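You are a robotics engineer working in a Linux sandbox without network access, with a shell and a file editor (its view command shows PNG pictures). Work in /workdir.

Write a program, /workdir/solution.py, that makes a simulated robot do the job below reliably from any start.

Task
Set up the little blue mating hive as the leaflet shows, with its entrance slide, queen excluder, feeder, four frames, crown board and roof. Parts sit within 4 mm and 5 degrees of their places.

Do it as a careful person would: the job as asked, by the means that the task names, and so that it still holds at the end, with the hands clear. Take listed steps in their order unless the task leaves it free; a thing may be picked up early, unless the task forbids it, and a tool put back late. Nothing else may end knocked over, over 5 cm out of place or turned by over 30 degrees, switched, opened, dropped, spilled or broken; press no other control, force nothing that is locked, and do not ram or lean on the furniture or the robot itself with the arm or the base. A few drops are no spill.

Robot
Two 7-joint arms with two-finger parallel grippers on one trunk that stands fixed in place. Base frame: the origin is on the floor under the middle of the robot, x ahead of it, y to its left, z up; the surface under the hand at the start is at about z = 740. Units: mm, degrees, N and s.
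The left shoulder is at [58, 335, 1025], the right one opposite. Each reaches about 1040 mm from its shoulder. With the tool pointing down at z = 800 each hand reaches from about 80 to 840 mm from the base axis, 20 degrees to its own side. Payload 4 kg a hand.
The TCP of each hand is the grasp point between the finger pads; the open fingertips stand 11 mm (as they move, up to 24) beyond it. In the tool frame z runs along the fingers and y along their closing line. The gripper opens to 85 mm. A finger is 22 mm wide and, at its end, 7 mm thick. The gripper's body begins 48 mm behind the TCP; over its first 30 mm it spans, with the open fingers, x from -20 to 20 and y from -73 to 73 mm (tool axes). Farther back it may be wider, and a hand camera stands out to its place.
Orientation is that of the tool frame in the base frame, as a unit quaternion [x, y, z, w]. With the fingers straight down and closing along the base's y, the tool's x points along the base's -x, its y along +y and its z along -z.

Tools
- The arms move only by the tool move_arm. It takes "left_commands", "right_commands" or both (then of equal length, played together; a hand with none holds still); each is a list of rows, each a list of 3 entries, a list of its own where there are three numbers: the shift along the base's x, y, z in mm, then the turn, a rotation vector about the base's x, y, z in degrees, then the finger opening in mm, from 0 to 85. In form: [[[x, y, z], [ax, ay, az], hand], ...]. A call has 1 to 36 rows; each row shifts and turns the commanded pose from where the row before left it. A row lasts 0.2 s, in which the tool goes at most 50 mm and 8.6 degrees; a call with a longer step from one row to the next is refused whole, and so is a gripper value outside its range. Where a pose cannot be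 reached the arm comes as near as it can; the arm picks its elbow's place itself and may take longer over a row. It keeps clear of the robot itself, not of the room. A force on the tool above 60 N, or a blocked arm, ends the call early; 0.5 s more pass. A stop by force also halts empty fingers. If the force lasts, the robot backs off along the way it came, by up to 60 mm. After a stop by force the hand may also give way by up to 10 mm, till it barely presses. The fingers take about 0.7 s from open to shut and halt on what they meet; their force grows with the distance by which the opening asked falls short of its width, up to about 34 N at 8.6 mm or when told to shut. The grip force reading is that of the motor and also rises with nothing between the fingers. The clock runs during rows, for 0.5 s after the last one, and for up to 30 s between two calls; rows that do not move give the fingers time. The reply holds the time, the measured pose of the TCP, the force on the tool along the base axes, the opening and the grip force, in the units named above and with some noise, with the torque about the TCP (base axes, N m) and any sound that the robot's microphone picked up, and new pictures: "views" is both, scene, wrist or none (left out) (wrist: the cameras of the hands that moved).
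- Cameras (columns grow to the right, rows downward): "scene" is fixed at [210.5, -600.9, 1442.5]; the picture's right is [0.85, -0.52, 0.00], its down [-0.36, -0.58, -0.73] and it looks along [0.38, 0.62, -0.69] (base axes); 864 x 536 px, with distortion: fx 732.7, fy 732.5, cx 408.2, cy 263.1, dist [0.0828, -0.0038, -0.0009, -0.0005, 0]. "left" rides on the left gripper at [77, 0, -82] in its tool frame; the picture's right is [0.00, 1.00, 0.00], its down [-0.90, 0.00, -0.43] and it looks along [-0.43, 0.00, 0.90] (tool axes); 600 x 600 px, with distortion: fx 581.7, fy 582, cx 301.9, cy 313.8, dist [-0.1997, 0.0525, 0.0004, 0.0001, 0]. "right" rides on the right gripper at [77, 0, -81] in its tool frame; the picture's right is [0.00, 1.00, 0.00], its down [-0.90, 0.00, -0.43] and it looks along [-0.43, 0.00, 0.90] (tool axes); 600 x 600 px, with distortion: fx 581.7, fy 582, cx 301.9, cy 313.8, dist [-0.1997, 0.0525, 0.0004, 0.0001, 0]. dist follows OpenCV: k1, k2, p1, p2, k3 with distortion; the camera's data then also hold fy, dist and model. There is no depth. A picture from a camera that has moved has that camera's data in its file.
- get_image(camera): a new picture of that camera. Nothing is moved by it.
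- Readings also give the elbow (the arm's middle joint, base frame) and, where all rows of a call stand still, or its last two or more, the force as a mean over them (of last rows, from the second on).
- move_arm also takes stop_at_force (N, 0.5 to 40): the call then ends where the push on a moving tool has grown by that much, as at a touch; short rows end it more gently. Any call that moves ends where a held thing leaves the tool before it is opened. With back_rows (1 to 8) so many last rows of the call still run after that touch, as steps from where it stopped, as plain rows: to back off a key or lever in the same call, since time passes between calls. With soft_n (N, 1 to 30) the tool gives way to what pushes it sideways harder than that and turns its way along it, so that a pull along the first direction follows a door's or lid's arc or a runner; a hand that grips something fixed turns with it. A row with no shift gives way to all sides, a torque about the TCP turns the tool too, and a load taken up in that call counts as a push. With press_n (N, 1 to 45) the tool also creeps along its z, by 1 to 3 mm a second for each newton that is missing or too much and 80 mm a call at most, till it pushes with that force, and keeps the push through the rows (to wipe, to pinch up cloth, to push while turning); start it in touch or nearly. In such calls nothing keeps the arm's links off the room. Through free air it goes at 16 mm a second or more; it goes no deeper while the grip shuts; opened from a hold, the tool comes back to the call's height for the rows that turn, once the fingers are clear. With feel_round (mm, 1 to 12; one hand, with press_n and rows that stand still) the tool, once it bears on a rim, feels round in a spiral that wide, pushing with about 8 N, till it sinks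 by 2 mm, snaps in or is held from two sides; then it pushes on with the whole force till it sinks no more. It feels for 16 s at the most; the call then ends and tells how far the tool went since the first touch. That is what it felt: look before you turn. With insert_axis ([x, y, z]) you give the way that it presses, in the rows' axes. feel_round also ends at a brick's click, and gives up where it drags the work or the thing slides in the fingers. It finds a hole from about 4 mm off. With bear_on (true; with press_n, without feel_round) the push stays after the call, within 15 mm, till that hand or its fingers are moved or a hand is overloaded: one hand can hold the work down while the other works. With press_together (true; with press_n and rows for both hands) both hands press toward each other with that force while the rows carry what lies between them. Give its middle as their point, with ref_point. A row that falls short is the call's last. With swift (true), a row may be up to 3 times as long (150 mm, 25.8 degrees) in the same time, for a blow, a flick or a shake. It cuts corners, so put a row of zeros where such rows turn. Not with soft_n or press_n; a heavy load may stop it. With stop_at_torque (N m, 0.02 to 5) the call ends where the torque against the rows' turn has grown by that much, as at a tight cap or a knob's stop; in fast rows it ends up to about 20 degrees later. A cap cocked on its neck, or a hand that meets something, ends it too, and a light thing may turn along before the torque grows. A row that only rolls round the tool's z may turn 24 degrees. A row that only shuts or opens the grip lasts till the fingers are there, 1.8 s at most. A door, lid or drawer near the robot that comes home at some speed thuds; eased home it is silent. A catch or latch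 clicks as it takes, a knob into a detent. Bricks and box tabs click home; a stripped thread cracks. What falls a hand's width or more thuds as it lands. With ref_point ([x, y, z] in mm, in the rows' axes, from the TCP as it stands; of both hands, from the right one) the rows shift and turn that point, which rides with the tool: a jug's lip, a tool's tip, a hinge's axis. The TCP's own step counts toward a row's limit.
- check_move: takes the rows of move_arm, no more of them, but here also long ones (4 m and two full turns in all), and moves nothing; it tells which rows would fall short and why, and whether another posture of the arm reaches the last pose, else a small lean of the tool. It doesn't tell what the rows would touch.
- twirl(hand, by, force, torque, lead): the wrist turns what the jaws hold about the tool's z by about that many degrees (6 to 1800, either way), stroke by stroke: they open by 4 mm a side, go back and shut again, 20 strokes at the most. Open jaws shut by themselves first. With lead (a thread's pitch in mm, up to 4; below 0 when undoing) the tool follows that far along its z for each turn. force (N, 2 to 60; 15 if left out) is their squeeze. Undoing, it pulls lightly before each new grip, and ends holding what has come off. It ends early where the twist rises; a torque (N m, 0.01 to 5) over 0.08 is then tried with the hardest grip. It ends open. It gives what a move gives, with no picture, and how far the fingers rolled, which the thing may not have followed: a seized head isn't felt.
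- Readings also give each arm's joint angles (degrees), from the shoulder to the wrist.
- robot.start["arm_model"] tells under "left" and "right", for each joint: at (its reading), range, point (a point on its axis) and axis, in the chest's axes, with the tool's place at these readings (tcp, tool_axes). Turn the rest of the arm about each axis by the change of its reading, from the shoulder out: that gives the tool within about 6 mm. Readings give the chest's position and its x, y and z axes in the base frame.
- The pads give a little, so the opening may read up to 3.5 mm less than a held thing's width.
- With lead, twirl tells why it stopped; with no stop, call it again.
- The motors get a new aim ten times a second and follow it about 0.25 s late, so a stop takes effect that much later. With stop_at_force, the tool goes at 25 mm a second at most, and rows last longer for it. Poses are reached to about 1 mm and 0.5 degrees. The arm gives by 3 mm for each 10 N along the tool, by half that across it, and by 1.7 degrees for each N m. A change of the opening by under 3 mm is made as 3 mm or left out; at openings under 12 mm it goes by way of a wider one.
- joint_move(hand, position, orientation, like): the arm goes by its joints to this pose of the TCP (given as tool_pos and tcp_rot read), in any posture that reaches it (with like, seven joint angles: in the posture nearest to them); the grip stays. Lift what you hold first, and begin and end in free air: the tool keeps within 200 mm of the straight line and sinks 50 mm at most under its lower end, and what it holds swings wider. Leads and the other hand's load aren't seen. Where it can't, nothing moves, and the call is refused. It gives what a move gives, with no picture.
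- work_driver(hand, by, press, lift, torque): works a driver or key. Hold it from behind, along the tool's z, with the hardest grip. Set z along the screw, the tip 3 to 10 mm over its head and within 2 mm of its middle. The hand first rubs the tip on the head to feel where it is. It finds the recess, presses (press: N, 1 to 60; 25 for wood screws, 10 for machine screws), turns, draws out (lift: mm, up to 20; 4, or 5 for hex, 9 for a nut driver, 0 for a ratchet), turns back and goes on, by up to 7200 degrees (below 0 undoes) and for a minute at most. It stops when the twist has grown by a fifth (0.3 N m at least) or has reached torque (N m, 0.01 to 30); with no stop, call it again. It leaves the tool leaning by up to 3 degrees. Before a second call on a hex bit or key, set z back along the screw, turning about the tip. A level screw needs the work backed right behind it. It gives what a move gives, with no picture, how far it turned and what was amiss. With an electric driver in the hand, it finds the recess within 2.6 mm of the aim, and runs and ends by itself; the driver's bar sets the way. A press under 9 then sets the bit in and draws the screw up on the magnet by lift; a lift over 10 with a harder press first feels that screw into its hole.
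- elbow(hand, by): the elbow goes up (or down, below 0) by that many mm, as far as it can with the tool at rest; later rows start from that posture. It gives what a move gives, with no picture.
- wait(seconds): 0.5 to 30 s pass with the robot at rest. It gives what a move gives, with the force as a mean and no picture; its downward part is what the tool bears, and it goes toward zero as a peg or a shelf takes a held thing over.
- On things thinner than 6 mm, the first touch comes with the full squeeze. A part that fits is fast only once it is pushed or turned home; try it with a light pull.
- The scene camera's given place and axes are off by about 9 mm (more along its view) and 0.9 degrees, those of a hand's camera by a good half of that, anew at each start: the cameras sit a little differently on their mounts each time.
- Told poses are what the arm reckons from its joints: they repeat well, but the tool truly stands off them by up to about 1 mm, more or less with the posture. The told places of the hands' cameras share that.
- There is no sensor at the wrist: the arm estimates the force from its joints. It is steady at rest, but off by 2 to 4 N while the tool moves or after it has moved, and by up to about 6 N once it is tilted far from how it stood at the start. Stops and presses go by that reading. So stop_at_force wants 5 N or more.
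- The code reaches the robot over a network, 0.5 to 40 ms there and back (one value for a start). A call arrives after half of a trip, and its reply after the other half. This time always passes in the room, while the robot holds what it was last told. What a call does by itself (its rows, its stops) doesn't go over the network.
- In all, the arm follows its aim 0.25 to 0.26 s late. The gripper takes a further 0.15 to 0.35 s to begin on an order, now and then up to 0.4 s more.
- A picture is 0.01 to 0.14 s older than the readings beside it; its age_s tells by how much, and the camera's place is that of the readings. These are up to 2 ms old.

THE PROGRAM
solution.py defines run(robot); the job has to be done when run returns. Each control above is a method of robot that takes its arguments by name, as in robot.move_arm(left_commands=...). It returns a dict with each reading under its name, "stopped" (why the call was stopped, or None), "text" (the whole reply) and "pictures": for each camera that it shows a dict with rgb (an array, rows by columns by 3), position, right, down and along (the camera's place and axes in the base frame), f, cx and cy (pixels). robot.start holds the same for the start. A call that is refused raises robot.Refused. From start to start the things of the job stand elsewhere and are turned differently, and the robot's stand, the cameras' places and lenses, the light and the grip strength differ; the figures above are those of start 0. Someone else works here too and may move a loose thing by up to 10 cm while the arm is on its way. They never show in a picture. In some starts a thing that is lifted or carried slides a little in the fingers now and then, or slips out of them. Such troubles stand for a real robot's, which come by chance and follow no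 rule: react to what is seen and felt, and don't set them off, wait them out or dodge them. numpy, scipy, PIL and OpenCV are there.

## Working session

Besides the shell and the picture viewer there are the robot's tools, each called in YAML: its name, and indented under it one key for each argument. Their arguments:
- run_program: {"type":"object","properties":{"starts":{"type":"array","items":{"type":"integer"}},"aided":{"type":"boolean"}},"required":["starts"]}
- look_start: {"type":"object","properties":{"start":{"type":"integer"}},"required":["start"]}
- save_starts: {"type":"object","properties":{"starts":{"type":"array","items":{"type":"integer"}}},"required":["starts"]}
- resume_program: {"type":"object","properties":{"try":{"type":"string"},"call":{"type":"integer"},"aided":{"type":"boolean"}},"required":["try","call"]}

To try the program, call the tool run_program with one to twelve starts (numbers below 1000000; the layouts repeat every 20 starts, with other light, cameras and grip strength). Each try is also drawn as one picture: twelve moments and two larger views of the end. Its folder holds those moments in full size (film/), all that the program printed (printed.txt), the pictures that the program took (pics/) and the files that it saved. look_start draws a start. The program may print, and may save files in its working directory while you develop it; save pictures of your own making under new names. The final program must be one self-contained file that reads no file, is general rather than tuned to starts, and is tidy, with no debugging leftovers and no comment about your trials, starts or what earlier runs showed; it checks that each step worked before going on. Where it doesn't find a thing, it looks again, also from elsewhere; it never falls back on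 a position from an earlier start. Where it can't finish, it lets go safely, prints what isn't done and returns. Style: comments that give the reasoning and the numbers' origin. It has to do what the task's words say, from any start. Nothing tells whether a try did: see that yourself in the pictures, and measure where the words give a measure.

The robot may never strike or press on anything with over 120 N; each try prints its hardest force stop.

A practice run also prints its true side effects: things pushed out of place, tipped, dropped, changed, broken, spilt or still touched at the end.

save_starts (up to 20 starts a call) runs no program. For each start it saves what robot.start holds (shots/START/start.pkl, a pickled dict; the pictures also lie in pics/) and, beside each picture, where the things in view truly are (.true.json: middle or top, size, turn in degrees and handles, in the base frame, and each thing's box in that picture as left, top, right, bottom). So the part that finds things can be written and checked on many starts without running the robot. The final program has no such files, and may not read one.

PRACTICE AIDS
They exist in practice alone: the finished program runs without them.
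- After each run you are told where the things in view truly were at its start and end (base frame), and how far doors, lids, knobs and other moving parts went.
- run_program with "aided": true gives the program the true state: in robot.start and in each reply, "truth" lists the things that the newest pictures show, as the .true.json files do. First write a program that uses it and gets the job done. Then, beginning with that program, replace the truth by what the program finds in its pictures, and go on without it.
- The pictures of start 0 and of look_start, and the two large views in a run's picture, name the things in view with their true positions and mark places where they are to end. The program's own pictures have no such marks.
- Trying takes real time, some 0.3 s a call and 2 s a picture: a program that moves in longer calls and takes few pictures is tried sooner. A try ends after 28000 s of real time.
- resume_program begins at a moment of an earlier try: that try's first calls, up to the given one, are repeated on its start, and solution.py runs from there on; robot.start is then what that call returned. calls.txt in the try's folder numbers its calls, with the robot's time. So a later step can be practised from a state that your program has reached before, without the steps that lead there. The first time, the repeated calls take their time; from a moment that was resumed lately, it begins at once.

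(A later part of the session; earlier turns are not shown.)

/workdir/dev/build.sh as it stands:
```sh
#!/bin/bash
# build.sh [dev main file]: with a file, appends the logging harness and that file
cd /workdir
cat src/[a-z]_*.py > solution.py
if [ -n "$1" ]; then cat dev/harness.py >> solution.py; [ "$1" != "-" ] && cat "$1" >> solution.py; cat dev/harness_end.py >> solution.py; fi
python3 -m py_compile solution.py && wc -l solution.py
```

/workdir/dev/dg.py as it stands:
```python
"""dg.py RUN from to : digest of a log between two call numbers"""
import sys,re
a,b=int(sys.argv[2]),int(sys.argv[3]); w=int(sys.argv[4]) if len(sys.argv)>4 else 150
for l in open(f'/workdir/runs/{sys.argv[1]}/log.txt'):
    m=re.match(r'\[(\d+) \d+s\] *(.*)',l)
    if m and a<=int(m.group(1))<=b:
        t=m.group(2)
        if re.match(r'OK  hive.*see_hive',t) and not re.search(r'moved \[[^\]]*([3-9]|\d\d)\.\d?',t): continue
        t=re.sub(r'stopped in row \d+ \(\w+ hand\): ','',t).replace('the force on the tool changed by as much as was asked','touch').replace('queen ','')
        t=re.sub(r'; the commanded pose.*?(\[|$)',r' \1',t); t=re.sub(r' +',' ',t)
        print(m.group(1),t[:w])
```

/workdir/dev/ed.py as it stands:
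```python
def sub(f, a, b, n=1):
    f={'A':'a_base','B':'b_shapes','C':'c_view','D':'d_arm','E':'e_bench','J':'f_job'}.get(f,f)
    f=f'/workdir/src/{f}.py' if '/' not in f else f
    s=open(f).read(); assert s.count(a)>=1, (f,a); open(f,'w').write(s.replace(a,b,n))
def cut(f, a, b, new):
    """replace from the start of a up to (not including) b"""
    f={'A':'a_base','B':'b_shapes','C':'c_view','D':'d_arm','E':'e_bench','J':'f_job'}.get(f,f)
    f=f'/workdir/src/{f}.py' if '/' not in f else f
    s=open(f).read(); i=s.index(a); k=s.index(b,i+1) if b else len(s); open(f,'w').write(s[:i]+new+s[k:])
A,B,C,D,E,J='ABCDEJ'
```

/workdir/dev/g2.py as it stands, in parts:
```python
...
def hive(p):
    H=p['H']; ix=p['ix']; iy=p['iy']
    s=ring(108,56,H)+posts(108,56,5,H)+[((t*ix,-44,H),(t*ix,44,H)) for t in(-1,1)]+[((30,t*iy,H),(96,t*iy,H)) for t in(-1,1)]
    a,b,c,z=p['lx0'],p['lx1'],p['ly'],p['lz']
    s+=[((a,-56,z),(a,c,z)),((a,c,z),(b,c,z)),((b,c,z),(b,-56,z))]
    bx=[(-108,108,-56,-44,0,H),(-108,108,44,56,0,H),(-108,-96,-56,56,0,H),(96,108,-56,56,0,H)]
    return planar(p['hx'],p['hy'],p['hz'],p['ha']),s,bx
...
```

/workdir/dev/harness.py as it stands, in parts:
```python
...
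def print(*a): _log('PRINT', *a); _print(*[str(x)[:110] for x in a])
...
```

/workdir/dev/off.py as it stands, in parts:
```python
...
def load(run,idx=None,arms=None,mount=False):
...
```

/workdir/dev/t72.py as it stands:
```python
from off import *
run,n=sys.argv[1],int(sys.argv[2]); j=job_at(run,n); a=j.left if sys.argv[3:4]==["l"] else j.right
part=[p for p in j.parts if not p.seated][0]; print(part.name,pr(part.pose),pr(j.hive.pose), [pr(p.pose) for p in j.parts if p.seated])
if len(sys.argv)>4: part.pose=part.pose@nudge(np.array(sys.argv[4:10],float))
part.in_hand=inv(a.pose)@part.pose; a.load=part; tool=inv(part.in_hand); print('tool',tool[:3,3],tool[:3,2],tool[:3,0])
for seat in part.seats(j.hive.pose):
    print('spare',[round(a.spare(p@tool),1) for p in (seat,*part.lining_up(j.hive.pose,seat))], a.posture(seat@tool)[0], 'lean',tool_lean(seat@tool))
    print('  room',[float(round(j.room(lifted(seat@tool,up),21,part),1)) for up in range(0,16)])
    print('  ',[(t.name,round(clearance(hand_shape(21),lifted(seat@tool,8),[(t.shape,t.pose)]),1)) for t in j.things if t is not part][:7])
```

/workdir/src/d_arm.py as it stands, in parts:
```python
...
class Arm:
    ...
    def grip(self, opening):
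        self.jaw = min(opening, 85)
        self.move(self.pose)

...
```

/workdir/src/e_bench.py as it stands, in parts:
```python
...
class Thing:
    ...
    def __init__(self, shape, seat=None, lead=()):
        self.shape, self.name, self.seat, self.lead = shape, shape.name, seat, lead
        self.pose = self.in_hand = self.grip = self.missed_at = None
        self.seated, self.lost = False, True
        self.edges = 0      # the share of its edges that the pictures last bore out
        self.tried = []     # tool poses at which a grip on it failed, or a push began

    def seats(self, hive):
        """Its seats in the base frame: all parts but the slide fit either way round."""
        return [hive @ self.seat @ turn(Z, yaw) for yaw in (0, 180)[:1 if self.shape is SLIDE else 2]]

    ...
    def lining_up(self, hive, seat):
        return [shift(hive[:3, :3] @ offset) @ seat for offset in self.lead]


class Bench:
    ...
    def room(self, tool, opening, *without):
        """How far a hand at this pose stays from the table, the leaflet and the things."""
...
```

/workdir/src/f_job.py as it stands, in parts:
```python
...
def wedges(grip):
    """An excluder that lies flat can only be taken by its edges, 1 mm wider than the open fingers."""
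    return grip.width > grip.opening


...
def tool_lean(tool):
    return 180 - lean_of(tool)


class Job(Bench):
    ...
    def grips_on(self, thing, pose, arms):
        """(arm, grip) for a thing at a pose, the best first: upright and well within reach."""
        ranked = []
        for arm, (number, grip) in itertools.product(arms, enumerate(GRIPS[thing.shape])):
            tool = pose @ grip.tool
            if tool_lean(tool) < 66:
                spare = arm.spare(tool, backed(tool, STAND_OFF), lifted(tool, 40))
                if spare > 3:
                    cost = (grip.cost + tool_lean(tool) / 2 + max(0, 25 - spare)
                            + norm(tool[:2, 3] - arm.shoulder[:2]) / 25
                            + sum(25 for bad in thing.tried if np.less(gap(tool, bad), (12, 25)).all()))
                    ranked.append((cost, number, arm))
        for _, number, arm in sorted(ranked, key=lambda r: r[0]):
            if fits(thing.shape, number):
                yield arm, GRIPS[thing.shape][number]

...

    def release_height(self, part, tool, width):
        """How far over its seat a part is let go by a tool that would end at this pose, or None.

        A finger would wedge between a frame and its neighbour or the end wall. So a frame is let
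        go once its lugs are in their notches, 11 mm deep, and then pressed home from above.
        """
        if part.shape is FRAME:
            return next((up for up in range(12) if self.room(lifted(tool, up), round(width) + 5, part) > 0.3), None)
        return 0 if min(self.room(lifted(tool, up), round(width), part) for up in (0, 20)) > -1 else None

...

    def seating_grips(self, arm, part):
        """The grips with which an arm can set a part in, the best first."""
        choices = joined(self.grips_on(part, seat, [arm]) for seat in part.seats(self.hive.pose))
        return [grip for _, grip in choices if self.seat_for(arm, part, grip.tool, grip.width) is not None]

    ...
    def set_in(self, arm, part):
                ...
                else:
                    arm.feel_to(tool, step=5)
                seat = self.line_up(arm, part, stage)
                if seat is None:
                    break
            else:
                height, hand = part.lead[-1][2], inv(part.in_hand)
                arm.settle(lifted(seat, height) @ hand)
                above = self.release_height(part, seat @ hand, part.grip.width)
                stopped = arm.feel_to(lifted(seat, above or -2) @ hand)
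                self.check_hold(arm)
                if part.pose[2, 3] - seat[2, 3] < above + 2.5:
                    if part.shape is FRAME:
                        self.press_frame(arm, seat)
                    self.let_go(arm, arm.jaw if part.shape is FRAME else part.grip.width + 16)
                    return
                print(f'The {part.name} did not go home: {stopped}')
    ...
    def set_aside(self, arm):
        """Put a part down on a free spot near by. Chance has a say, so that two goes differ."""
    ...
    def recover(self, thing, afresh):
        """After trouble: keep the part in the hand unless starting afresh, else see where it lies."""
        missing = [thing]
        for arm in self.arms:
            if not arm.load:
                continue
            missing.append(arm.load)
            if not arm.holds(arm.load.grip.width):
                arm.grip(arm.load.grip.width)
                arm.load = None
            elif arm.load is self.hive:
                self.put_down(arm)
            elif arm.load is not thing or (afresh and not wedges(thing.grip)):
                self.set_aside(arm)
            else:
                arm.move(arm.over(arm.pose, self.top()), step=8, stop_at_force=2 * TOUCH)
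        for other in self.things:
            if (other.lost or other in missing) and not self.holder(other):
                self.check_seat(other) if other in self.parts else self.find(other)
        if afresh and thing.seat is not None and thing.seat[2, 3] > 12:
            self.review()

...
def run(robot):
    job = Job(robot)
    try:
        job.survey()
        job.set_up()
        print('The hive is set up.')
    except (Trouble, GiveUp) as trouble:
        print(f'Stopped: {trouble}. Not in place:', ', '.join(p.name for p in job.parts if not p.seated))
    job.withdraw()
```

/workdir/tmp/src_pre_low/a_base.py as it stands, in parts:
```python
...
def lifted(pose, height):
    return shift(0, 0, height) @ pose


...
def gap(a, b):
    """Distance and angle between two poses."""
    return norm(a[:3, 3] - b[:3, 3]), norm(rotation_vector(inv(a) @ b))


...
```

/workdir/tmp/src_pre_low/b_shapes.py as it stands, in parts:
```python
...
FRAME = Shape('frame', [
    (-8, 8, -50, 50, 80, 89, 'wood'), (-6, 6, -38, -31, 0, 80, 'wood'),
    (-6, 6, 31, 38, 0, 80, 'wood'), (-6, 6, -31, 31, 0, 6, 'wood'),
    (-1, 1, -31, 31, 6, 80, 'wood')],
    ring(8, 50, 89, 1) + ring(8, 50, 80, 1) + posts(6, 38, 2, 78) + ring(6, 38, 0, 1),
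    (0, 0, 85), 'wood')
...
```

```bash
cd /workdir && cat src/c_view.py
```

```text
# ---------------------------------------------------------------- pictures

# Hue ranges (degrees) and least saturation of the paints, after white balance.
PAINTS = {'red': (-20, 10, 0.45), 'wood': (10, 58, 0.17), 'yellow': (38, 66, 0.42),
          'green': (85, 165, 0.2), 'blue': (192, 240, 0.42)}
WAYS = 8    # edge directions are told apart in this many steps


def sample(image, pixels):
    grid = pixels.astype(np.float32)
    return cv2.remap(image, grid[..., 0], grid[..., 1], cv2.INTER_LINEAR)


class View:
    """A picture from a hand's camera, with the poses of both hands at that moment."""

    def __init__(self, picture, arm):
        self.arm = arm
        self.hands = [(arm.shape.fingers, arm.pose), (arm.other.shape.boxes, arm.other.pose)]
        axes = np.column_stack([picture['right'], picture['down'], picture['along']])
        self.told = make_pose(Rotation.from_matrix(axes).as_matrix(), picture['position'])
        self.correction = np.eye(4)     # set where the view is tied to the hive
        self.focal = np.array([picture['f'], picture.get('fy', picture['f'])])
        self.centre = np.array([picture['cx'], picture['cy']])
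        self.dist = np.array(picture.get('dist', np.zeros(5)), float)
        self.size = np.array(picture['rgb'].shape[1::-1])
        self.rgb = cv2.GaussianBlur(picture['rgb'].astype(np.float32) / 255, (0, 0), 0.8)
        lab = cv2.cvtColor(self.rgb, cv2.COLOR_RGB2Lab)
        self.gx, self.gy = cv2.Sobel(lab, -1, 1, 0) / 8, cv2.Sobel(lab, -1, 0, 1) / 8
        self.paints, self.saturation = self.find_paints()
        self.maps = {}

    @property
    def camera(self):
        return self.correction @ self.told @ self.arm.mount_error

    def find_paints(self):
        """A mask for each paint, and the saturation. The grey table gives the white balance."""
        small, white = self.rgb[::4, ::4], np.ones(3, np.float32)
        for limit in (0.4, 0.2, 0.12):
            hsv = cv2.cvtColor(small * (white.mean() / white), cv2.COLOR_RGB2HSV)
            grey = (hsv[..., 1] < limit) & (hsv[..., 2] > 0.2) & (small.max(-1) < 0.95)
            white = np.median(small[grey], axis=0) if grey.any() else white
        if grey.mean() > 0.25 or not self.arm.whites:
            self.arm.whites.append(white / white.mean())
        white = np.median(self.arm.whites, axis=0)
        hue, saturation, value = cv2.split(
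            cv2.cvtColor(self.rgb / white, cv2.COLOR_RGB2HSV))
        masks = {name: ((hue - low) % 360 <= high - low) & (saturation > least) & (value > 0.1)
                 for name, (low, high, least) in PAINTS.items()}
        masks['grey'] = (saturation < 0.4) & (value > 0.1)
        masks['any'] = value >= 0
        return masks, saturation

    def pixels(self, points):
        """Where points given in the camera's frame appear."""
        k1, k2, p1, p2, k3 = self.dist.tolist()
        depth = np.maximum(points[..., 2], 1)
        x, y = points[..., 0] / depth, points[..., 1] / depth
        r = np.minimum(x * x + y * y, 1.0)
        radial = 1 + r * (k1 + r * (k2 + r * k3))
        return np.stack([x * radial + 2 * p1 * x * y + p2 * (r + 2 * x * x),
                         y * radial + 2 * p2 * x * y + p1 * (r + 2 * y * y)],
                        -1) * self.focal + self.centre

    def project(self, points):
        return self.pixels(apply(inv(self.camera), points))

    def on_level(self, pixels, height):
        """The points at this height that the pixels show."""
        plain = (np.asarray(pixels, float).reshape(-1, 1, 2) - self.centre) / self.focal
        flat_ = cv2.undistortPoints(plain, np.eye(3), self.dist)[:, 0]
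        camera = self.camera
        rays = np.c_[flat_, np.ones(len(flat_))] @ camera[:3, :3].T
        return camera[:3, 3] + rays * ((height - camera[2, 3]) / np.minimum(rays[:, 2:], -1e-3))

    def shows(self, pixels, border=6):
        return ((pixels > border) & (pixels < self.size - border)).all(-1)

    def blocked(self, points, blockers):
        """Which points are hidden by the hands or by the (shape, pose) blockers."""
        out = np.zeros(points.shape[:-1], bool)
        eye = self.camera[:3, 3]
        for boxes, pose in self.hands + [(shape.boxes, pose) for shape, pose in blockers]:
            back = inv(pose)
            start, ends = apply(back, eye), apply(back, points)
            bounds = np.c_[boxes[:, :, 0].min(0), boxes[:, :, 1].max(0)]
            behind = hidden(start, ends, [bounds], skin=-0.7) & ~out
            if behind.any():
                out[behind] = hidden(start, ends[behind], boxes, skin=-0.7)
        return out

    def covered(self, things, paint):
        """A mask of where the (shape, pose) things have this paint."""
        mask = np.zeros(self.size[::-1], np.uint8)
        for shape, pose in things:
            for box in shape.boxes[shape.box_colours == paint]:
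                corners = self.project(apply(pose, wire([box], np.inf))).astype(np.int32)
                cv2.fillConvexPoly(mask, cv2.convexHull(corners), 1)
        return cv2.dilate(mask, np.ones((7, 7))) > 0

    def evidence(self, blur):
        """Maps from -1 to 1: nearness of an edge for each direction, then each paint."""
        if blur not in self.maps:
            xx, yy, xy = (cv2.GaussianBlur((a * b).sum(-1), (0, 0), 1.0) for a, b in
                          ((self.gx, self.gx), (self.gy, self.gy), (self.gx, self.gy)))
            angle = 0.5 * np.arctan2(2 * xy, xx - yy)
            strength = 100 * np.sqrt(np.hypot(xx - yy, 2 * xy))
            lines = cv2.Canny((strength * np.cos(angle)).astype(np.int16),
                              (strength * np.sin(angle)).astype(np.int16), 70, 150, L2gradient=True)
            maps = []
            for way in range(WAYS):
                alike = (lines > 0) & (np.abs(np.sin(angle - way * np.pi / WAYS)) < 0.33)
                distance = cv2.distanceTransform((~alike).astype(np.uint8), cv2.DIST_L2, 3)
                maps.append(np.exp(-0.5 * np.minimum(distance / blur, 6) ** 2))
            maps += [cv2.GaussianBlur(mask.astype(np.float32), (0, 0), blur / 2)
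                     for mask in self.paints.values()]
            maps = 2 * np.array(maps + [maps[0] * 0 + 0.5], np.float16) - 1
            maps[:, [0, -1], :] = maps[:, :, [0, -1]] = 0   # outside the picture nothing is known
            self.maps[blur] = maps
        return self.maps[blur]

    def find_edges(self, pixels, normals, reach):
        """Offset along each normal to the likeliest colour edge, and that edge's strength."""
        steps = np.arange(-reach - 1, reach + 1.1, 0.5)
        line = pixels[:, None] + steps[:, None] * normals[:, None]
        across = (normals[:, ::-1] * (1, -1))[:, None]
        slope = sum(sample(self.gx, line + k * across) * normals[:, 0, None, None]
                    + sample(self.gy, line + k * across) * normals[:, 1, None, None]
                    for k in (-2, 0, 2)) / 3
        slope = cv2.GaussianBlur(norm(slope, axis=2), (5, 1), 1.0)
        left, mid, right = slope[:, :-2], slope[:, 1:-1], slope[:, 2:]
        worth = (((mid >= left) & (mid > right)) * np.sqrt(np.minimum(mid, 8))
                 * np.exp(-1.5 * (steps[1:-1] / reach) ** 2))
        best = np.arange(len(pixels)), worth.argmax(1)
        left, mid, right = left[best], mid[best], right[best]
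        offset = steps[1:-1][best[1]] + 0.25 * (left - right) / np.minimum(left - 2 * mid + right, -1e-6)
        return offset, mid * (worth[best] > 0)


# ---------------------------------------------------------------- fitting a shape to pictures

# How far (mm, degrees) a pose may stray from its first guess, along and about its own axes.
STANDING = (20, 20, 1.0, 0.3, 0.3, 10)
FREE = (10, 10, 10, 10, 10, 10)
ARM_ERROR = 0.8     # the data sheet says that a tool stands up to about 1 mm off its told place


def match_edges(view, shape, pose, blockers, reach):
    """The shape's visible edge points, each with the nearest edge in the picture."""
    points = apply(pose, shape.edge_points)
    pixels = view.project(points)
    ways = view.project(points + shape.edge_ways @ pose[:3, :3].T) - pixels
    length = norm(ways, axis=1)
    seen = (view.shows(pixels) & (length > 0.25) & ~view.blocked(points, blockers)
            & shape.showing(apply(inv(pose), view.camera[:3, 3])))
    if not seen.any():
        return np.zeros((0, 3)), np.zeros((0, 2)), np.zeros((0, 2)), np.zeros(0), np.zeros(0)
    normals = (ways[seen] / length[seen, None])[:, ::-1] * (1, -1)
    # Pixels count as if seen from 250 mm: close by, an error of 1 mm would put an edge out of reach.
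    zoom = np.clip(250 / np.median(norm(points[seen] - view.camera[:3, 3], axis=1)), 1, 2.5)
    offset, strength = view.find_edges(pixels[seen], normals, round(reach * zoom))
    weight = np.minimum(strength / 3, 1) * (strength > 0.6)
    return (shape.edge_points[seen], pixels[seen] + offset[:, None] * normals, normals,
            weight / zoom, offset / zoom)


def solve(misfit, x, stray, scale):
    """One robust Gauss-Newton step that also keeps x within about stray of zero."""
    now = misfit(x)
    slope = np.column_stack([(misfit(x + 0.01 * e) - now) / 0.01 for e in np.eye(len(x))])
    # Neighbouring edge points share their errors, so about ten count as one.
    prior = 3.0 / np.square(stray)
    step = np.zeros(len(x))
    for _ in range(5):
        weighted = slope.T / (1 + ((now + slope @ step) / scale) ** 2)
        step = -np.linalg.solve(weighted @ slope + np.diag(prior), weighted @ now + prior * x)
    return x + step


def edge_misfit(view, camera, pose, match):
    points, found, normals, weight, _ = match
    return weight * ((view.pixels(apply(inv(camera) @ pose, points)) - found) * normals).sum(1)


def refine(shape, views, pose, stray=STANDING, blockers=(), reaches=(6, 4, 3, 2)):
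    """The pose near the given one at which the shape's edges fit the pictures best, and its support.

    Where there are several views, each may see the shape shifted by the arm's own error.
    """
    middle, x = shift(shape.middle), np.zeros(6 + 3 * len(views))
    stray = np.r_[stray, np.full(3 * len(views), ARM_ERROR if len(views) > 1 else 0.001)]

    def posed(p):
        mean = pose @ middle @ nudge(p[:6]) @ inv(middle)
        return [mean] + [shift(slip) @ mean for slip in p[6:].reshape(-1, 3)]

    for reach in reaches:
        matches = [match_edges(view, shape, seen, blockers, reach) for view, seen in zip(views, posed(x)[1:])]
        x = solve(lambda p: np.concatenate([
            edge_misfit(view, view.camera, seen, match)
            for view, seen, match in zip(views, posed(p)[1:], matches)]), x, stray, reach / 4)
        x[6:] = np.clip(x[6:], -2.5 * ARM_ERROR, 2.5 * ARM_ERROR)
    return posed(x)[0], support(shape, views, posed(x)[1:], blockers)


def support(shape, views, poses, blockers=()):
    """How well each view bears its pose out: shares of edge points and of paint that agree."""
    edges, paint, painted = [], [], shape.skin[shape.colours == shape.paint]
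    for view, pose in zip(views, poses):
        *_, weight, offset = match_edges(view, shape, pose, blockers, 4)
        edges += list((weight > 0) & (np.abs(offset) < 1.7))
        points = apply(pose, painted)
        pixels = view.project(points)
        seen = (view.shows(pixels) & ~view.blocked(points, blockers)
                & ~hidden(apply(inv(pose), view.camera[:3, 3]), painted, shape.boxes, 0.1))
        u, v = np.rint(pixels[seen]).astype(int).T
        paint += list(view.paints[shape.paint][v, u])
    # With the added counts a shape nearly out of sight fails, and hidden paint counts neither way.
    return sum(edges) / (len(edges) + 8), (sum(paint) + 1) / (len(paint) + 2)


def merit(found):
    _, (edges, paint) = found
    return edges + 0.3 * paint


# ---------------------------------------------------------------- searching for a shape

def likeness(shape, views, rotations, places, blur, blockers=(), count=60):
    """Score each of n rotations at each of its k places (n, k, 3) by edges and paint."""
    pick = np.random.default_rng(0).permutation
    edge, skin = pick(len(shape.edge_points))[:2 * count], pick(len(shape.skin))[:2 * count]
    local = np.r_[shape.edge_points[edge], shape.skin[skin]]
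    is_edge = np.arange(len(local)) < len(edge)
    turned = local @ rotations.transpose(0, 2, 1)
    ways = shape.edge_ways[edge] @ rotations.transpose(0, 2, 1)
    middle = places.mean(1)
    total = np.zeros(places.shape[:2])
    for view in views:
        maps, back = view.evidence(blur), inv(view.camera)
        names = list(view.paints) + ['']
        # What is hidden and how edges run hardly changes over the places of one rotation.
        eye = np.einsum('nij,ni->nj', rotations, view.camera[:3, 3] - middle)
        points = turned + middle[:, None]
        seen = np.c_[shape.showing(eye[:, None], edge), ~hidden(eye[:, None], shape.skin[skin], shape.boxes, 0.1)]
        seen &= ~view.blocked(points, blockers)
        run = view.project(points[:, is_edge] + ways) - view.project(points[:, is_edge])
        channel = np.zeros(seen.shape, int)
        channel[:, is_edge] = np.rint(np.arctan2(run[..., 0], -run[..., 1]) * WAYS / np.pi) % WAYS
        channel[:, ~is_edge] = [WAYS + names.index(colour) for colour in shape.colours[skin]]
        weight = seen * np.where(is_edge, 1 / len(edge), 1 / len(skin))
        offsets = (turned @ back[:3, :3].T).astype(np.float32)
        origins = apply(back, places).astype(np.float32)
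        batch = max(1, 200000 // (places.shape[1] * len(local)))
        for i in range(0, len(rotations), batch):
            part = slice(i, i + batch)
            pixels = view.pixels(origins[part, :, None] + offsets[part, None])
            u, v = np.moveaxis(np.clip(pixels + 0.5, 0, view.size - 1).astype(int), -1, 0)
            total[part] += (maps[channel[part, None], v, u] * weight[part, None]).sum(-1)
    return total / len(views)


def distinct(shape, poses, count):
    """The first poses that differ from each other."""
    kept = []
    for pose in poses:
        if len(kept) < count and all(
                norm(apply(pose, shape.middle) - apply(other, shape.middle)) > 12
                or gap(pose, other)[1] > 20 for other in kept):
            kept.append(pose)
    return kept


def climb(shape, views, poses, spread, blockers=()):
    """Improve rough poses by random steps that shrink, along and about their own axes."""
    random = np.random.default_rng(0)
    poses, tries = np.array(poses), 40
    for size, blur in ((1, 6), (1, 6), (0.7, 6), (0.6, 3), (0.4, 3), (0.3, 3), (0.2, 3)):
        steps = random.normal(size=(len(poses), tries, 6)) * spread * size
        steps[:, 0] = 0
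        middles = ((shape.middle + steps[..., :3]) @ poses[:, :3, :3].transpose(0, 2, 1)
                   + poses[:, None, :3, 3])
        rotations = Rotation.from_rotvec(steps[..., 3:].reshape(-1, 3), degrees=True).as_matrix()
        rotations = np.repeat(poses[:, :3, :3], tries, axis=0) @ rotations
        places = middles.reshape(-1, 3) - rotations @ shape.middle
        score = likeness(shape, views, rotations, places[:, None], blur, blockers).reshape(-1, tries)
        best = np.arange(len(poses)) * tries + score.argmax(1)
        poses[:, :3, :3], poses[:, :3, 3] = rotations[best], places[best]
    return list(poses[np.argsort(-score.max(1))])


def trials_on_level(shape, views, rests, yaws, centre, radius, paint):
    """Trials for a shape that lies in one of the rests: its mark near all pixels of a paint.

    A trial is a set of rotations, a point of the shape, and the spots at which to try that point.
    """
    for rest in rests:
        height = apply(rest, shape.mark)[2]
        cells = [np.zeros((0, 2))]
        for view in views:
            mask = cv2.dilate(view.paints[paint].astype(np.uint8), np.ones((shape.halo,) * 2))
            pixels = np.argwhere(mask[::3, ::3])[:, ::-1] * 3
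            if len(pixels):
                cells.append(np.rint(view.on_level(pixels, height)[:, :2] / 5) * 5)
        cells = np.unique(np.concatenate(cells), axis=0)
        cells = cells[norm(cells - centre[:2], axis=1) < radius + norm(shape.mark - shape.middle)]
        turns = np.array([(turn(Z, yaw) @ rest)[:3, :3] for yaw in yaws])
        yield turns, shape.mark, np.c_[cells, np.full(len(cells), height)]


def trials_in_space(shape, views, centre, radius, blockers, table_edge):
    """Trials for a shape that lies in any way and at any height.

    The middle of its paint is tried where the lines of sight to that paint meet. Spots come first
    that are near the centre, and whose paint is not that of a known thing or of the floor.
    """
    span, heights = np.arange(-radius, radius, 10), np.arange(TABLE + 2, TABLE + 190, 10)
    spots = np.stack(np.meshgrid(centre[0] + span, centre[1] + span, heights), -1).reshape(-1, 3)
    spots = np.r_[spots, spots + 5]     # this lattice leaves the smallest gaps
    seen_by, worth = np.zeros(len(spots)), -norm((spots - centre)[:, :2], axis=1) / 400
    for view in views:
        paint = view.paints[shape.paint].astype(np.float32)
        # Shade on the table can pass for pale wood, so strong colour counts for more.
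        telling = paint * np.minimum(view.saturation / 0.6, 1) ** 2
        telling[view.covered(blockers, shape.paint)] *= 0.35
        pixels = view.project(spots)
        u, v = np.clip(pixels, 0, view.size - 1).astype(int).T
        seen = view.shows(pixels) & ~view.blocked(spots, blockers)
        keep = ~seen | (cv2.dilate(paint, np.ones((9, 9)))[v, u] > 0)
        on_table = view.on_level(np.c_[u, v], TABLE)[:, 0] > table_edge
        worth += seen * np.where(on_table, 1, 0.3) * cv2.blur(telling, (35, 35))[v, u]
        spots, seen_by, worth = spots[keep], (seen_by + seen)[keep], worth[keep]
    best = np.argsort(-worth)
    # All parts but the slide look the same when turned half round.
    turns = np.array([(turn(Z, yaw) @ shape.resting(down, 0))[:3, :3] for down in all_round(80)
                      if down[0] > -0.1 or shape is SLIDE for yaw in range(0, 360, 18)])
    yield turns, shape.skin[shape.colours == shape.paint].mean(0), spots[best[seen_by[best] > 1][:1200]]


def search(shape, views, trials, stray, blockers=(), possible=lambda pose: True):
    """The possible poses that the best of the trials lead to, each with its support."""
    rough = []
    for turns, point, spots in trials:
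        tiles = np.floor((spots - spots.min(0, initial=1e9)) / 60)
        for tile in np.unique(tiles, axis=0):
            places = spots[(tiles == tile).all(1)] - (turns @ point)[:, None]
            score = likeness(shape, views, turns, places, 6, blockers, count=30)
            for i in np.argsort(-score.max(1))[:6 + len(turns) // 100]:
                rough.append((score[i].max(), make_pose(turns[i], places[i, score[i].argmax()])))
    rough = distinct(shape, filter(possible, (pose for _, pose in sorted(rough, key=lambda r: -r[0]))), 24)
    if rough:
        spread = (3, 3, 0, 0, 0, 3) if stray is STANDING else (3, 3, 3, 6, 6, 6)
        rough = filter(possible, climb(shape, views, rough, spread, blockers))
    return [refine(shape, views, pose, stray, blockers) for pose in distinct(shape, rough, 8)]


def track(shape, views, pose, spread, blockers=()):
    """Find a shape again that is within spread (along and about its own axes) of a pose.

    Returns the pose and its support. Parallel edges are easily mixed up, so the search is
    repeated unless nearly all edges agree.
    """
    random, spread = np.random.default_rng(0), np.array(spread, float)
    found = [refine(shape, views, pose, spread, blockers)]
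    for blur, enough in ((6, 0.91), (12, 0.85), (6, 0.8)):
        if max(found, key=merit)[1][0] > enough:
            break
        turns = np.array([(pose @ nudge(np.r_[0, 0, 0, spread[3:] * random.uniform(-1, 1, 3)]))[:3, :3]
                          for _ in range(24)])
        middles = apply(pose, shape.middle + spread[:3] * random.uniform(-1, 1, (24, 150, 3)))
        places = middles - (turns @ shape.middle)[:, None]
        score = likeness(shape, views, turns, places, blur, blockers)
        rough = [make_pose(turns[i], places[i, score[i].argmax()]) for i in np.argsort(-score.max(1))[:6]]
        found += [refine(shape, views, guess, spread, blockers)
                  for guess in climb(shape, views, rough, np.minimum(spread / 3, 3), blockers)[:3]]
    return max(found, key=merit)


def right_way_up(views, pose):
    """The excluder's pose or its flip. Its outline is the same either way up, but 11 mm from its
    foot there are slots, and 11 mm from its top there are none. If neither shows, it is upright."""
    rows = [[(0, y, z) for y in range(-34, 35)] for z in (11, 86)]
    upright = 6 * pose[2, 2]
    for view in views:
        if abs(unit(apply(inv(pose), view.camera[:3, 3]) - EXCLUDER.middle)[0]) > 0.5:
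            yellow = sample(view.paints['yellow'].astype(np.float32), view.project(apply(pose, rows))) > 0.5
            upright += np.diff(yellow).sum(1) @ (1, -1)
    return pose if upright >= 0 else pose @ shift(0, 0, 97) @ turn(X, 180)


def calibrate(arm, views, hive):
    """Fit the camera's true place on the hand together with the hive's pose.

    The views are rolled against each other, so the two cannot be traded for one another.
    """
    alone = [track(HIVE, [view], hive, (18, 18, 10, 1, 1, 3))[0] for view in views]
    matches = [match_edges(view, HIVE, pose, (), 2) for view, pose in zip(views, alone)]
    hive = flat(*hive[:2, 3], TABLE, yaw_of(hive))
    # Unknown are the camera's error (sized as in the data sheet), the hive's, and the arm's per view.
    stray = np.r_[4, 4, 6, 0.4, 0.4, 0.4, 20, 20, 0.3, 0.03, 0.03, 10, ([ARM_ERROR] * 3 + [0.1] * 3) * len(views)]
    x = np.zeros(len(stray))
    for scale in (8, 2, 1, 0.5):
        x = solve(lambda p: np.concatenate([
            edge_misfit(view, view.told @ nudge(p[:6]), hive @ nudge(p[6:12]) @ nudge(slip), match)
            for view, match, slip in zip(views, matches, p[12:].reshape(-1, 6))]), x, stray, scale)
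    arm.mount_error = nudge(x[:6])
    return hive @ nudge(x[6:12])
```

```bash
cd /workdir/dev && cp -r ../src ../tmp/src_030 && cat > /tmp/e1.py <<'EOF'
from ed import *
cut(J,"    def release_height(self, part, tool, width):","    def seating_grips(",'''    def release_height(self, part, tool, width, lined_up):
        """How far over its seat a part is let go by a tool that would end at this pose, or None.

        A finger would wedge between a frame and its neighbour or the end wall. So a frame is let
        go once its lugs are in their notches, 11 mm deep, and then pressed home from above.
        Once a part is lined up the limits are wider, as it never sits in the hand just as planned.
        """
        highest, least = (18, -3) if lined_up else (11, -1)
        if part.shape is FRAME:
            return next((up for up in range(highest + 1)
                         if self.room(lifted(tool, up), round(width) + 5, part) > 0.3), None)
        return 0 if min(self.room(lifted(tool, up), round(width), part) for up in (0, 20)) > least else None

    def seat_for(self, arm, part, tool, width):
        """The seat to which an arm can bring a part that it holds with this tool pose, or None."""
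        # A plan needs some reach to spare, as the part will sit a little differently in the hand.
        held = arm.load is part
        best, most = None, 0 if held else 8
        for seat in part.seats(self.hive.pose):
            spare = arm.spare(*[pose @ tool for pose in (seat, *part.lining_up(self.hive.pose, seat))])
            distance, angle = gap(seat, part.pose)
            lined_up = held and angle < 90 and distance < 130
            if held and angle < 90 and spare > (4 if lined_up else 10):
                spare += 100    # no need to turn it round
            if (spare > most and tool_lean(seat @ tool) < 66
                    and self.release_height(part, seat @ tool, width, lined_up) is not None):
                best, most = seat, spare
        return best

''')
sub(J,"above = self.release_height(part, seat @ hand, part.grip.width)","above = self.release_height(part, seat @ hand, part.grip.width, True)")
sub(J,'''                            + sum(25 for bad in thing.tried if np.less(gap(tool, bad), (12, 25)).all()))
''','''                            + sum(25 for bad in thing.tried if np.less(gap(tool, bad), (12, 25)).all())
                            + sum(25 for bad in thing.given_up if bad is grip))
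''')
sub(J,'''            elif arm.load is not thing or (afresh and not wedges(thing.grip)):
                self.set_aside(arm)
''','''            elif arm.load is not thing or (afresh and not wedges(thing.grip)):
                arm.load.given_up.append(arm.load.grip)
                self.set_aside(arm)
''')
sub(E,'''        self.tried = []     # tool poses at which a grip on it failed, or a push began
''','''        self.tried = []     # tool poses at which a grip on it failed, or a push began
        self.given_up = []  # grips with which it was held, but did not get into its seat
''')
sub(J,'''    except (Trouble, GiveUp) as trouble:
        print(f'Stopped''','''    except Exception as trouble:    # whatever stops the job, the hands are to end empty and clear
        print(f'Stopped''')
EOF
PYTHONPATH=. python3 /tmp/e1.py && cat harness.py harness_end.py && sed -i 's/j.release_height(part, seat@tool, 16)/j.release_height(part, seat@tool, 16, True)/' t72.py && cd .. && dev/build.sh - && cd dev && time python3 t72.py 030_start90 56
```

```text
# ================================================================ development harness
import pickle, time, os, sys, traceback
np.set_printoptions(precision=1, suppress=True, linewidth=200)
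_views, _state = [], dict(calls=0, t=0.0, job=None, c0=time.process_time())
def _pr(p): return 'None' if p is None else f'({p[0,3]:.1f} {p[1,3]:.1f} {p[2,3]:.1f} y{yaw_of(p):.1f} l{lean_of(p):.1f})'
_print = print
def _log(*a): _print(f"[{_state['calls']} {_state['t']:.0f}s]", *a, file=open('log.txt', 'a'), flush=True)
def print(*a): _log('PRINT', *a); _print(*[str(x)[:110] for x in a])
_view_init = View.__init__
_get = Arm.view
def _view(self):
    reply = self.robot.get_image(camera=self.side); _state['truth'] = reply.get('truth')
    return View(reply['pictures'][self.side], self)
Arm.view = _view
def _logged_init(self, picture, arm):
    _view_init(self, picture, arm)
    _state['calls'] += 1
    self.number = len(_views); _views.append(1)
    pic = dict(picture); pic['rgb'] = cv2.imencode('.png', picture['rgb'])[1]
    job = _state['job']
    pickle.dump(dict(pic=pic, side=arm.side, pose=arm.pose, opening=arm.opening, mount=arm.mount_error,
                     other=(arm.other.pose, arm.other.opening), things=[t.pose for t in job.things], seated=[t.seated for t in job.things], lost=[t.lost for t in job.things],
                     truth=_state.get('truth'), whites=list(arm.whites), where=[f.name for f in traceback.extract_stack()[-6:-1]]), open('v%03d.pkl' % self.number, 'wb'))
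View.__init__ = _logged_init
_note = Arm.note
def _noted(self, reply):
    _note(self, reply)
    if reply is not self.robot.start:
        _state['calls'] += 1; _state['t'] = reply['time']
        open('moves.txt', 'a').write(f"{_state['calls']} t{reply['time']:.1f} {self.side} {self.pose[:3,3]} J{np.round(self.joints).astype(int).tolist()} dJ{np.abs(self.posture(self.pose)[0]-self.joints).max():.0f} F{self.force} open {self.opening} jaw {self.jaw} {[f.name for f in traceback.extract_stack()[-5:-2]]} {reply['stopped'] or ''} {reply.get('sound','')}\n")
        if reply['stopped']: _log('STOP', self.side, reply['stopped'][:150], self.force, [f.name for f in traceback.extract_stack()[-5:-2]])
        for line in reply['text'].split('\n'):
            if 'sound' in line.lower() or 'heard' in line.lower(): _log('TEXT', line[:200])
Arm.note = _noted
_bench_init = Bench.__init__
def _binit(self, robot): _state['job'] = self; _bench_init(self, robot)
Bench.__init__ = _binit
def _wrap(cls, name, show):
    f = getattr(cls, name)
    def g(self, *a, **k):
        c = time.process_time(); r = f(self, *a, **k)
        _log(name, show(self, r, *a, **k), f'{time.process_time()-c:.1f}cpu'); return r
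    setattr(cls, name, g)
_accept = Bench.accept
def _acc(self, thing, pose, shares, *a, **k):
    before = thing.pose; r = _accept(self, thing, pose, shares, *a, **k)
    d = '' if before is None else f'moved {(inv(before)@pose)[:3,3]} {rotation_vector(inv(before)@pose)}'
    if r or traceback.extract_stack()[-2].name != '<genexpr>' or shares[0] > 0.6: _log('   ', 'OK ' if r else 'no ', thing.name, _pr(pose), f'{shares[0]:.2f}/{shares[1]:.2f}', d, f'v{len(_views)-1}', 'inhand' if traceback.extract_stack()[-2].name == 'see_in_hand' else traceback.extract_stack()[-3].name)
    return r
Bench.accept = _acc
def _g(thing, grip): return f'grip{[i for i,g in enumerate(GRIPS[thing.shape]) if g is grip]} w{grip.width} at {grip.tool[:3,3]} z{grip.tool[:3,2].round(2).tolist()}'
_wrap(Job, 'choose_grip', lambda s, r, p, *m: r and f'{p.name} {r[0].side} {_g(p, r[1])} lean {tool_lean(p.pose@r[1].tool):.0f}')
_wrap(Job, 'choose_push', lambda s, r, p, a: r and f'{r[0].side} {r[1][:3,3]} -> {r[2][:3,3]}')
_wrap(Job, 'carrying', lambda s, r, g: f'{r[0].side} {_g(s.hive, r[1])} to {_pr(g)} at {r[2][0][2,3]} n{len(r[2])}')
_wrap(Job, 'meeting', lambda s, r, a, p, t, g: r and f'{_pr(r[0])} {_g(p, r[1])}')
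_wrap(Job, 'shut_on', lambda s, r, a, t, g: f'{t.name} opening {a.opening} F{a.force}')
_wrap(Job, 'check_seat', lambda s, r, p, *a: f'{p.name} SEATED={p.seated} {[(np.round((inv(x)@p.pose)[:3,3],1), rotation_vector(inv(x)@p.pose)) for x in p.seats(s.hive.pose) if gap(x,p.pose)[1]<90]}')
_wrap(Bench, 'calibrated', lambda s, r, a: f'{a.side} {a.mount_error[:3,3]} {rotation_vector(a.mount_error)}')
_lg = Job.let_go
def _letgo(self, arm, opening):
    p = arm.load
    if p is not None and p.seat is not None: _log('let_go', p.name, 'over seat', f'{p.pose[2,3]-TABLE-p.seat[2,3]:.1f}', 'F', arm.force)
    _lg(self, arm, opening)
Job.let_go = _letgo
_mv = Arm.move
DROPS, _rng = {}, np.random.default_rng(0)
_shut = Job.shut_on
def _shut_on(self, arm, thing, grip):
    arm.drop_in = None
    _shut(self, arm, thing, grip)
    chance, most, low, high = DROPS.get(thing.name, (0, 0, 0, 0))
    if _rng.random() < chance and _state.setdefault('n' + thing.name, 0) < most and _state.get('drops', 0) < DROPS.get('all', 99):
        arm.drop_in = _rng.uniform(low, high)
Job.shut_on = _shut_on
def _move(self, *poses, **k):
    if self.load and getattr(self, 'drop_in', None) is not None:
        for i, (a, b) in enumerate(zip((self.pose, *poses), poses)):
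            d = gap(a, b)[0]
            if d > self.drop_in:
                r = _mv(self, *poses[:i], between(a, b, self.drop_in / d), **k); self.drop_in = None
                if r: return r
                _state['n' + self.load.name] += 1; _state['drops'] = _state.get('drops', 0) + 1
                _log('FORCED DROP', self.load.name, _pr(self.load.pose), 'hive', _pr(_state['job'].hive.pose))
                step = (unit(b[:3, 3] - a[:3, 3]) * (4 if k.get('step', 40) > 15 else 0)).tolist()
                self.note(self.robot.move_arm(**{self.side + '_commands': [[step, [0, 0, 0], float(min(85, self.load.grip.width + 8))]] * 5 + [[[0, 0, 0], [0, 0, 0], 0.0]] * 2}))
                return 'the held thing left the tool (forced)'
            self.drop_in -= d
    r = _mv(self, *poses, **k)
    open('moves.txt', 'a').write(f"      err {self.pose[:3,3]-poses[-1][:3,3]} {gap(self.pose, poses[-1])[1]:.1f}deg\n") if gap(self.pose, poses[-1])[0] > 0.7 else 0
    if r == FELL_SHORT: _log('SHORT', self.side, self.pose[:3,3]-poses[-1][:3,3], self.joints, self.posture(poses[-1]), [f.name for f in traceback.extract_stack()[-5:-1]])
    return r
Arm.move = _move
_wrap(Arm, 'swing_to', lambda s, r, p: f'{s.side} {r}')
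_recover = Job.recover
def _rec(self, thing, *a, **k):
    _state['troubles'] = _state.get('troubles', 0) + 1
    if _state['troubles'] > MAX_TROUBLES: raise SystemExit('dev stop')
    return _recover(self, thing, *a, **k)
Job.recover = _rec
_find = Bench.find
def _fnd(self, thing, *a, **k):
    _log('find', thing.name); _state['find_views'] = len(_views)
    try: return _find(self, thing, *a, **k)
    finally: _state['find_views'] = None
Bench.find = _fnd
_look = Bench.look
def _lk(self, *a):
    if _state.get('find_views') is not None and len(_views) - _state['find_views'] >= MAX_FIND_VIEWS: raise SystemExit('dev stop in find')
    return _look(self, *a)
Bench.look = _lk
MAX_TROUBLES, MAX_FIND_VIEWS = 12, 21
_run = run
def run(robot):
    global _rng
    _rng = np.random.default_rng(int(abs(sum(p['rgb'][::7, ::7].astype(int).sum() for p in robot.start['pictures'].values()))))
    try: _run(robot)
    except SystemExit as e: print('DEV', e)

2144 solution.py
frame (675.1 54.0 865.7 yaw 89.8 lean 0.2) (674.1 -22.7 740.0 yaw -90.1 lean 0.0) ['(617.5 21.6 752.5 yaw -90.4 lean 2.3)', '(673.4 -63.2 751.8 yaw -89.5 lean 0.2)', '(673.1 -94.6 752.0 yaw 89.6 lean 0.8)']
tool [ -0.    4.  100.1] [-0.  -0.3 -0.9] [ 0.   0.9 -0.3]
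spare [np.float64(-18.0), np.float64(-18.0)] [ 27.9  81.2   0.    0.  -10.3 116.3 -31.1] lean 20.0
  room [-3.0, -3.0, -3.0, -3.0, -3.0, -3.0, -3.0, -3.0, -2.3, -1.3, -0.3, 0.7, 1.7, 2.5, 2.5, 2.5]
   [('hive', np.float64(-2.3)), ('fittings board', inf), ('parts board', inf), ('entrance slide', np.float64(52.1)), ('queen excluder', np.float64(73.9)), ('feeder', inf), ('frame', inf)]
spare [np.float64(39.7), np.float64(29.4)] [ 37.3  54.4   0.   57.7  15.1  52.7 135.1] lean 20.0
  room [-3.0, -3.0, -3.0, -3.0, -3.0, -3.0, -3.0, -3.0, -2.3, -1.3, -0.3, 0.7, 1.7, 2.5, 2.5, 2.5]
   [('hive', np.float64(-2.3)), ('fittings board', inf), ('parts board', inf), ('entrance slide', np.float64(55.9)), ('queen excluder', np.float64(74.4)), ('feeder', inf), ('frame', inf)]
real	0m0.795s
user	0m0.875s
sys	0m0.051s
```

```bash
cd /workdir/dev && (timeout 560 python3 t31.py 0 10 12 19 > /tmp/t31a.txt 2>&1 &) ; python3 dg.py 030_start80 0 1000 150 | grep -n -i -B12 -A12 "cannot reach" | head -80; sleep 100; cat /tmp/t31a.txt
```

```text
77-235 check_seat excluder SEATED=True [(array([ 1.1, -0. , -0.1]), array([ 0.3, -0.9, -0. ]))] 0.1cpu
78-235 choose_grip feeder right grip[34] w10 at [ 0. 0. 93.2] z[0.0, 0.0, -1.0] lean 0 0.1cpu
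79-237 OK feeder (468.2 -93.5 748.3 y5.8 l0.3) 0.85/0.63 moved [0.4 0.3 0.1] [0.1 0.1 0.1] v60 last_look
80-245 shut_on feeder opening 10.0 F[-0.1 -0.6 4.2] 0.0cpu
81-250 OK feeder (584.7 -3.8 865.6 y88.3 l0.6) 0.88/0.75 moved [ 0.3 -0.1 0.1] [-0.4 0.3 -0.3] v62 inhand
82-259 let_go feeder over seat 0.5 F [-0.9 0.4 5.3]
83-264 OK feeder (584.2 -8.6 752.6 y89.0 l3.9) 0.89/0.51 moved [-5.3 0.8 0.1] [0.1 4. 0.1] v64 check_seat
84-264 check_seat feeder SEATED=True [(array([-4.4, 0.1, 0.6]), array([-0.3, 3.9, 0.1]))] 2.0cpu
85-264 choose_grip frame right grip[11] w16 at [ 0. 2. 100.6] z[0.0, -0.17, -0.98] lean 10 0.1cpu
86-266 OK frame (615.1 -109.6 747.5 y-87.4 l0.3) 0.91/0.91 moved [ 0.9 -0.5 0. ] [ 0. -0. -0.1] v65 last_look
87-274 shut_on frame opening 16.0 F[-0.6 1.6 2.5] 0.0cpu
88-280 OK frame (592.9 140.8 854.4 y88.1 l3.4) 0.95/0.91 moved [ -1.2 -4.3 -11.2] [-3. 0.2 -0.9] v67 inhand
89:280 PRINT Trying again: the right arm cannot reach the seat of the frame
90-281 meeting None 0.0cpu
91-281 PRINT Trying again: the frame cannot be passed to the other hand
92-282 meeting None 0.0cpu
93-282 PRINT Trying again: the frame cannot be passed to the other hand
94-286 STOP right touch [-2.8 0.2 4.2] ['put_down', 'feel_to', '_move']
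95-286 let_go frame over seat -11.7 F [-2.8 0.2 4.2]
96-295 OK frame (618.7 -160.2 747.0 y-87.4 l0.6) 0.98/0.97 moved [ 1.7 0.8 -0.2] [ 0.3 -0.7 -0.1] v70 take_stock
97-295 find frame
98-301 OK frame (495.2 -128.5 746.4 y-60.7 l0.5) 0.98/0.99 moved [ 1.6 1.9 -2.7] [ 3.5 -0.7 1.3] v73 find
99-307 swing_to right True 0.0cpu
100-309 OK frame (495.3 -128.7 746.9 y-60.7 l0.6) 0.98/0.98 moved [0.3 0. 0.5] [-0. -0.1 0. ] v76 confirm
101-309 check_seat frame SEATED=False [(array([273.1, -85.8, -14.1]), array([ 0.1, -0.6, 30.6]))] 0.9cpu
0 hive [585.3  76.5] board [ 556. -217.]: push [-4. 14.] push [ 0. 74.] aside w40 to [-100.    10.    11.8] left w40 lean 10 meet [ -84.6 -269.   126.4] | r0 r0 r10 r10 r10 r0 l0 l0 39s
10 hive [674.2 -20.5] board [ 654. -318.]: right w40 lean 8 meet [-108.3  -84.8  117.8] | r0 r0 r20 r10 r10 r10 l10 l20 3s
12 hive [607.  99.] board [ 537. -200.]: right w40 lean 0 meet [-143.5   21.6  113.6] | r0 r0 l10 l20 r10 r10 l0 l0 5s
19 hive [583.3 108.5] board [ 607. -219.]: right w40 lean 0 meet [ -39.4 -345.2  109.6] | r0 r0 r20 r10 r10 r10 l0 l0 3s
```

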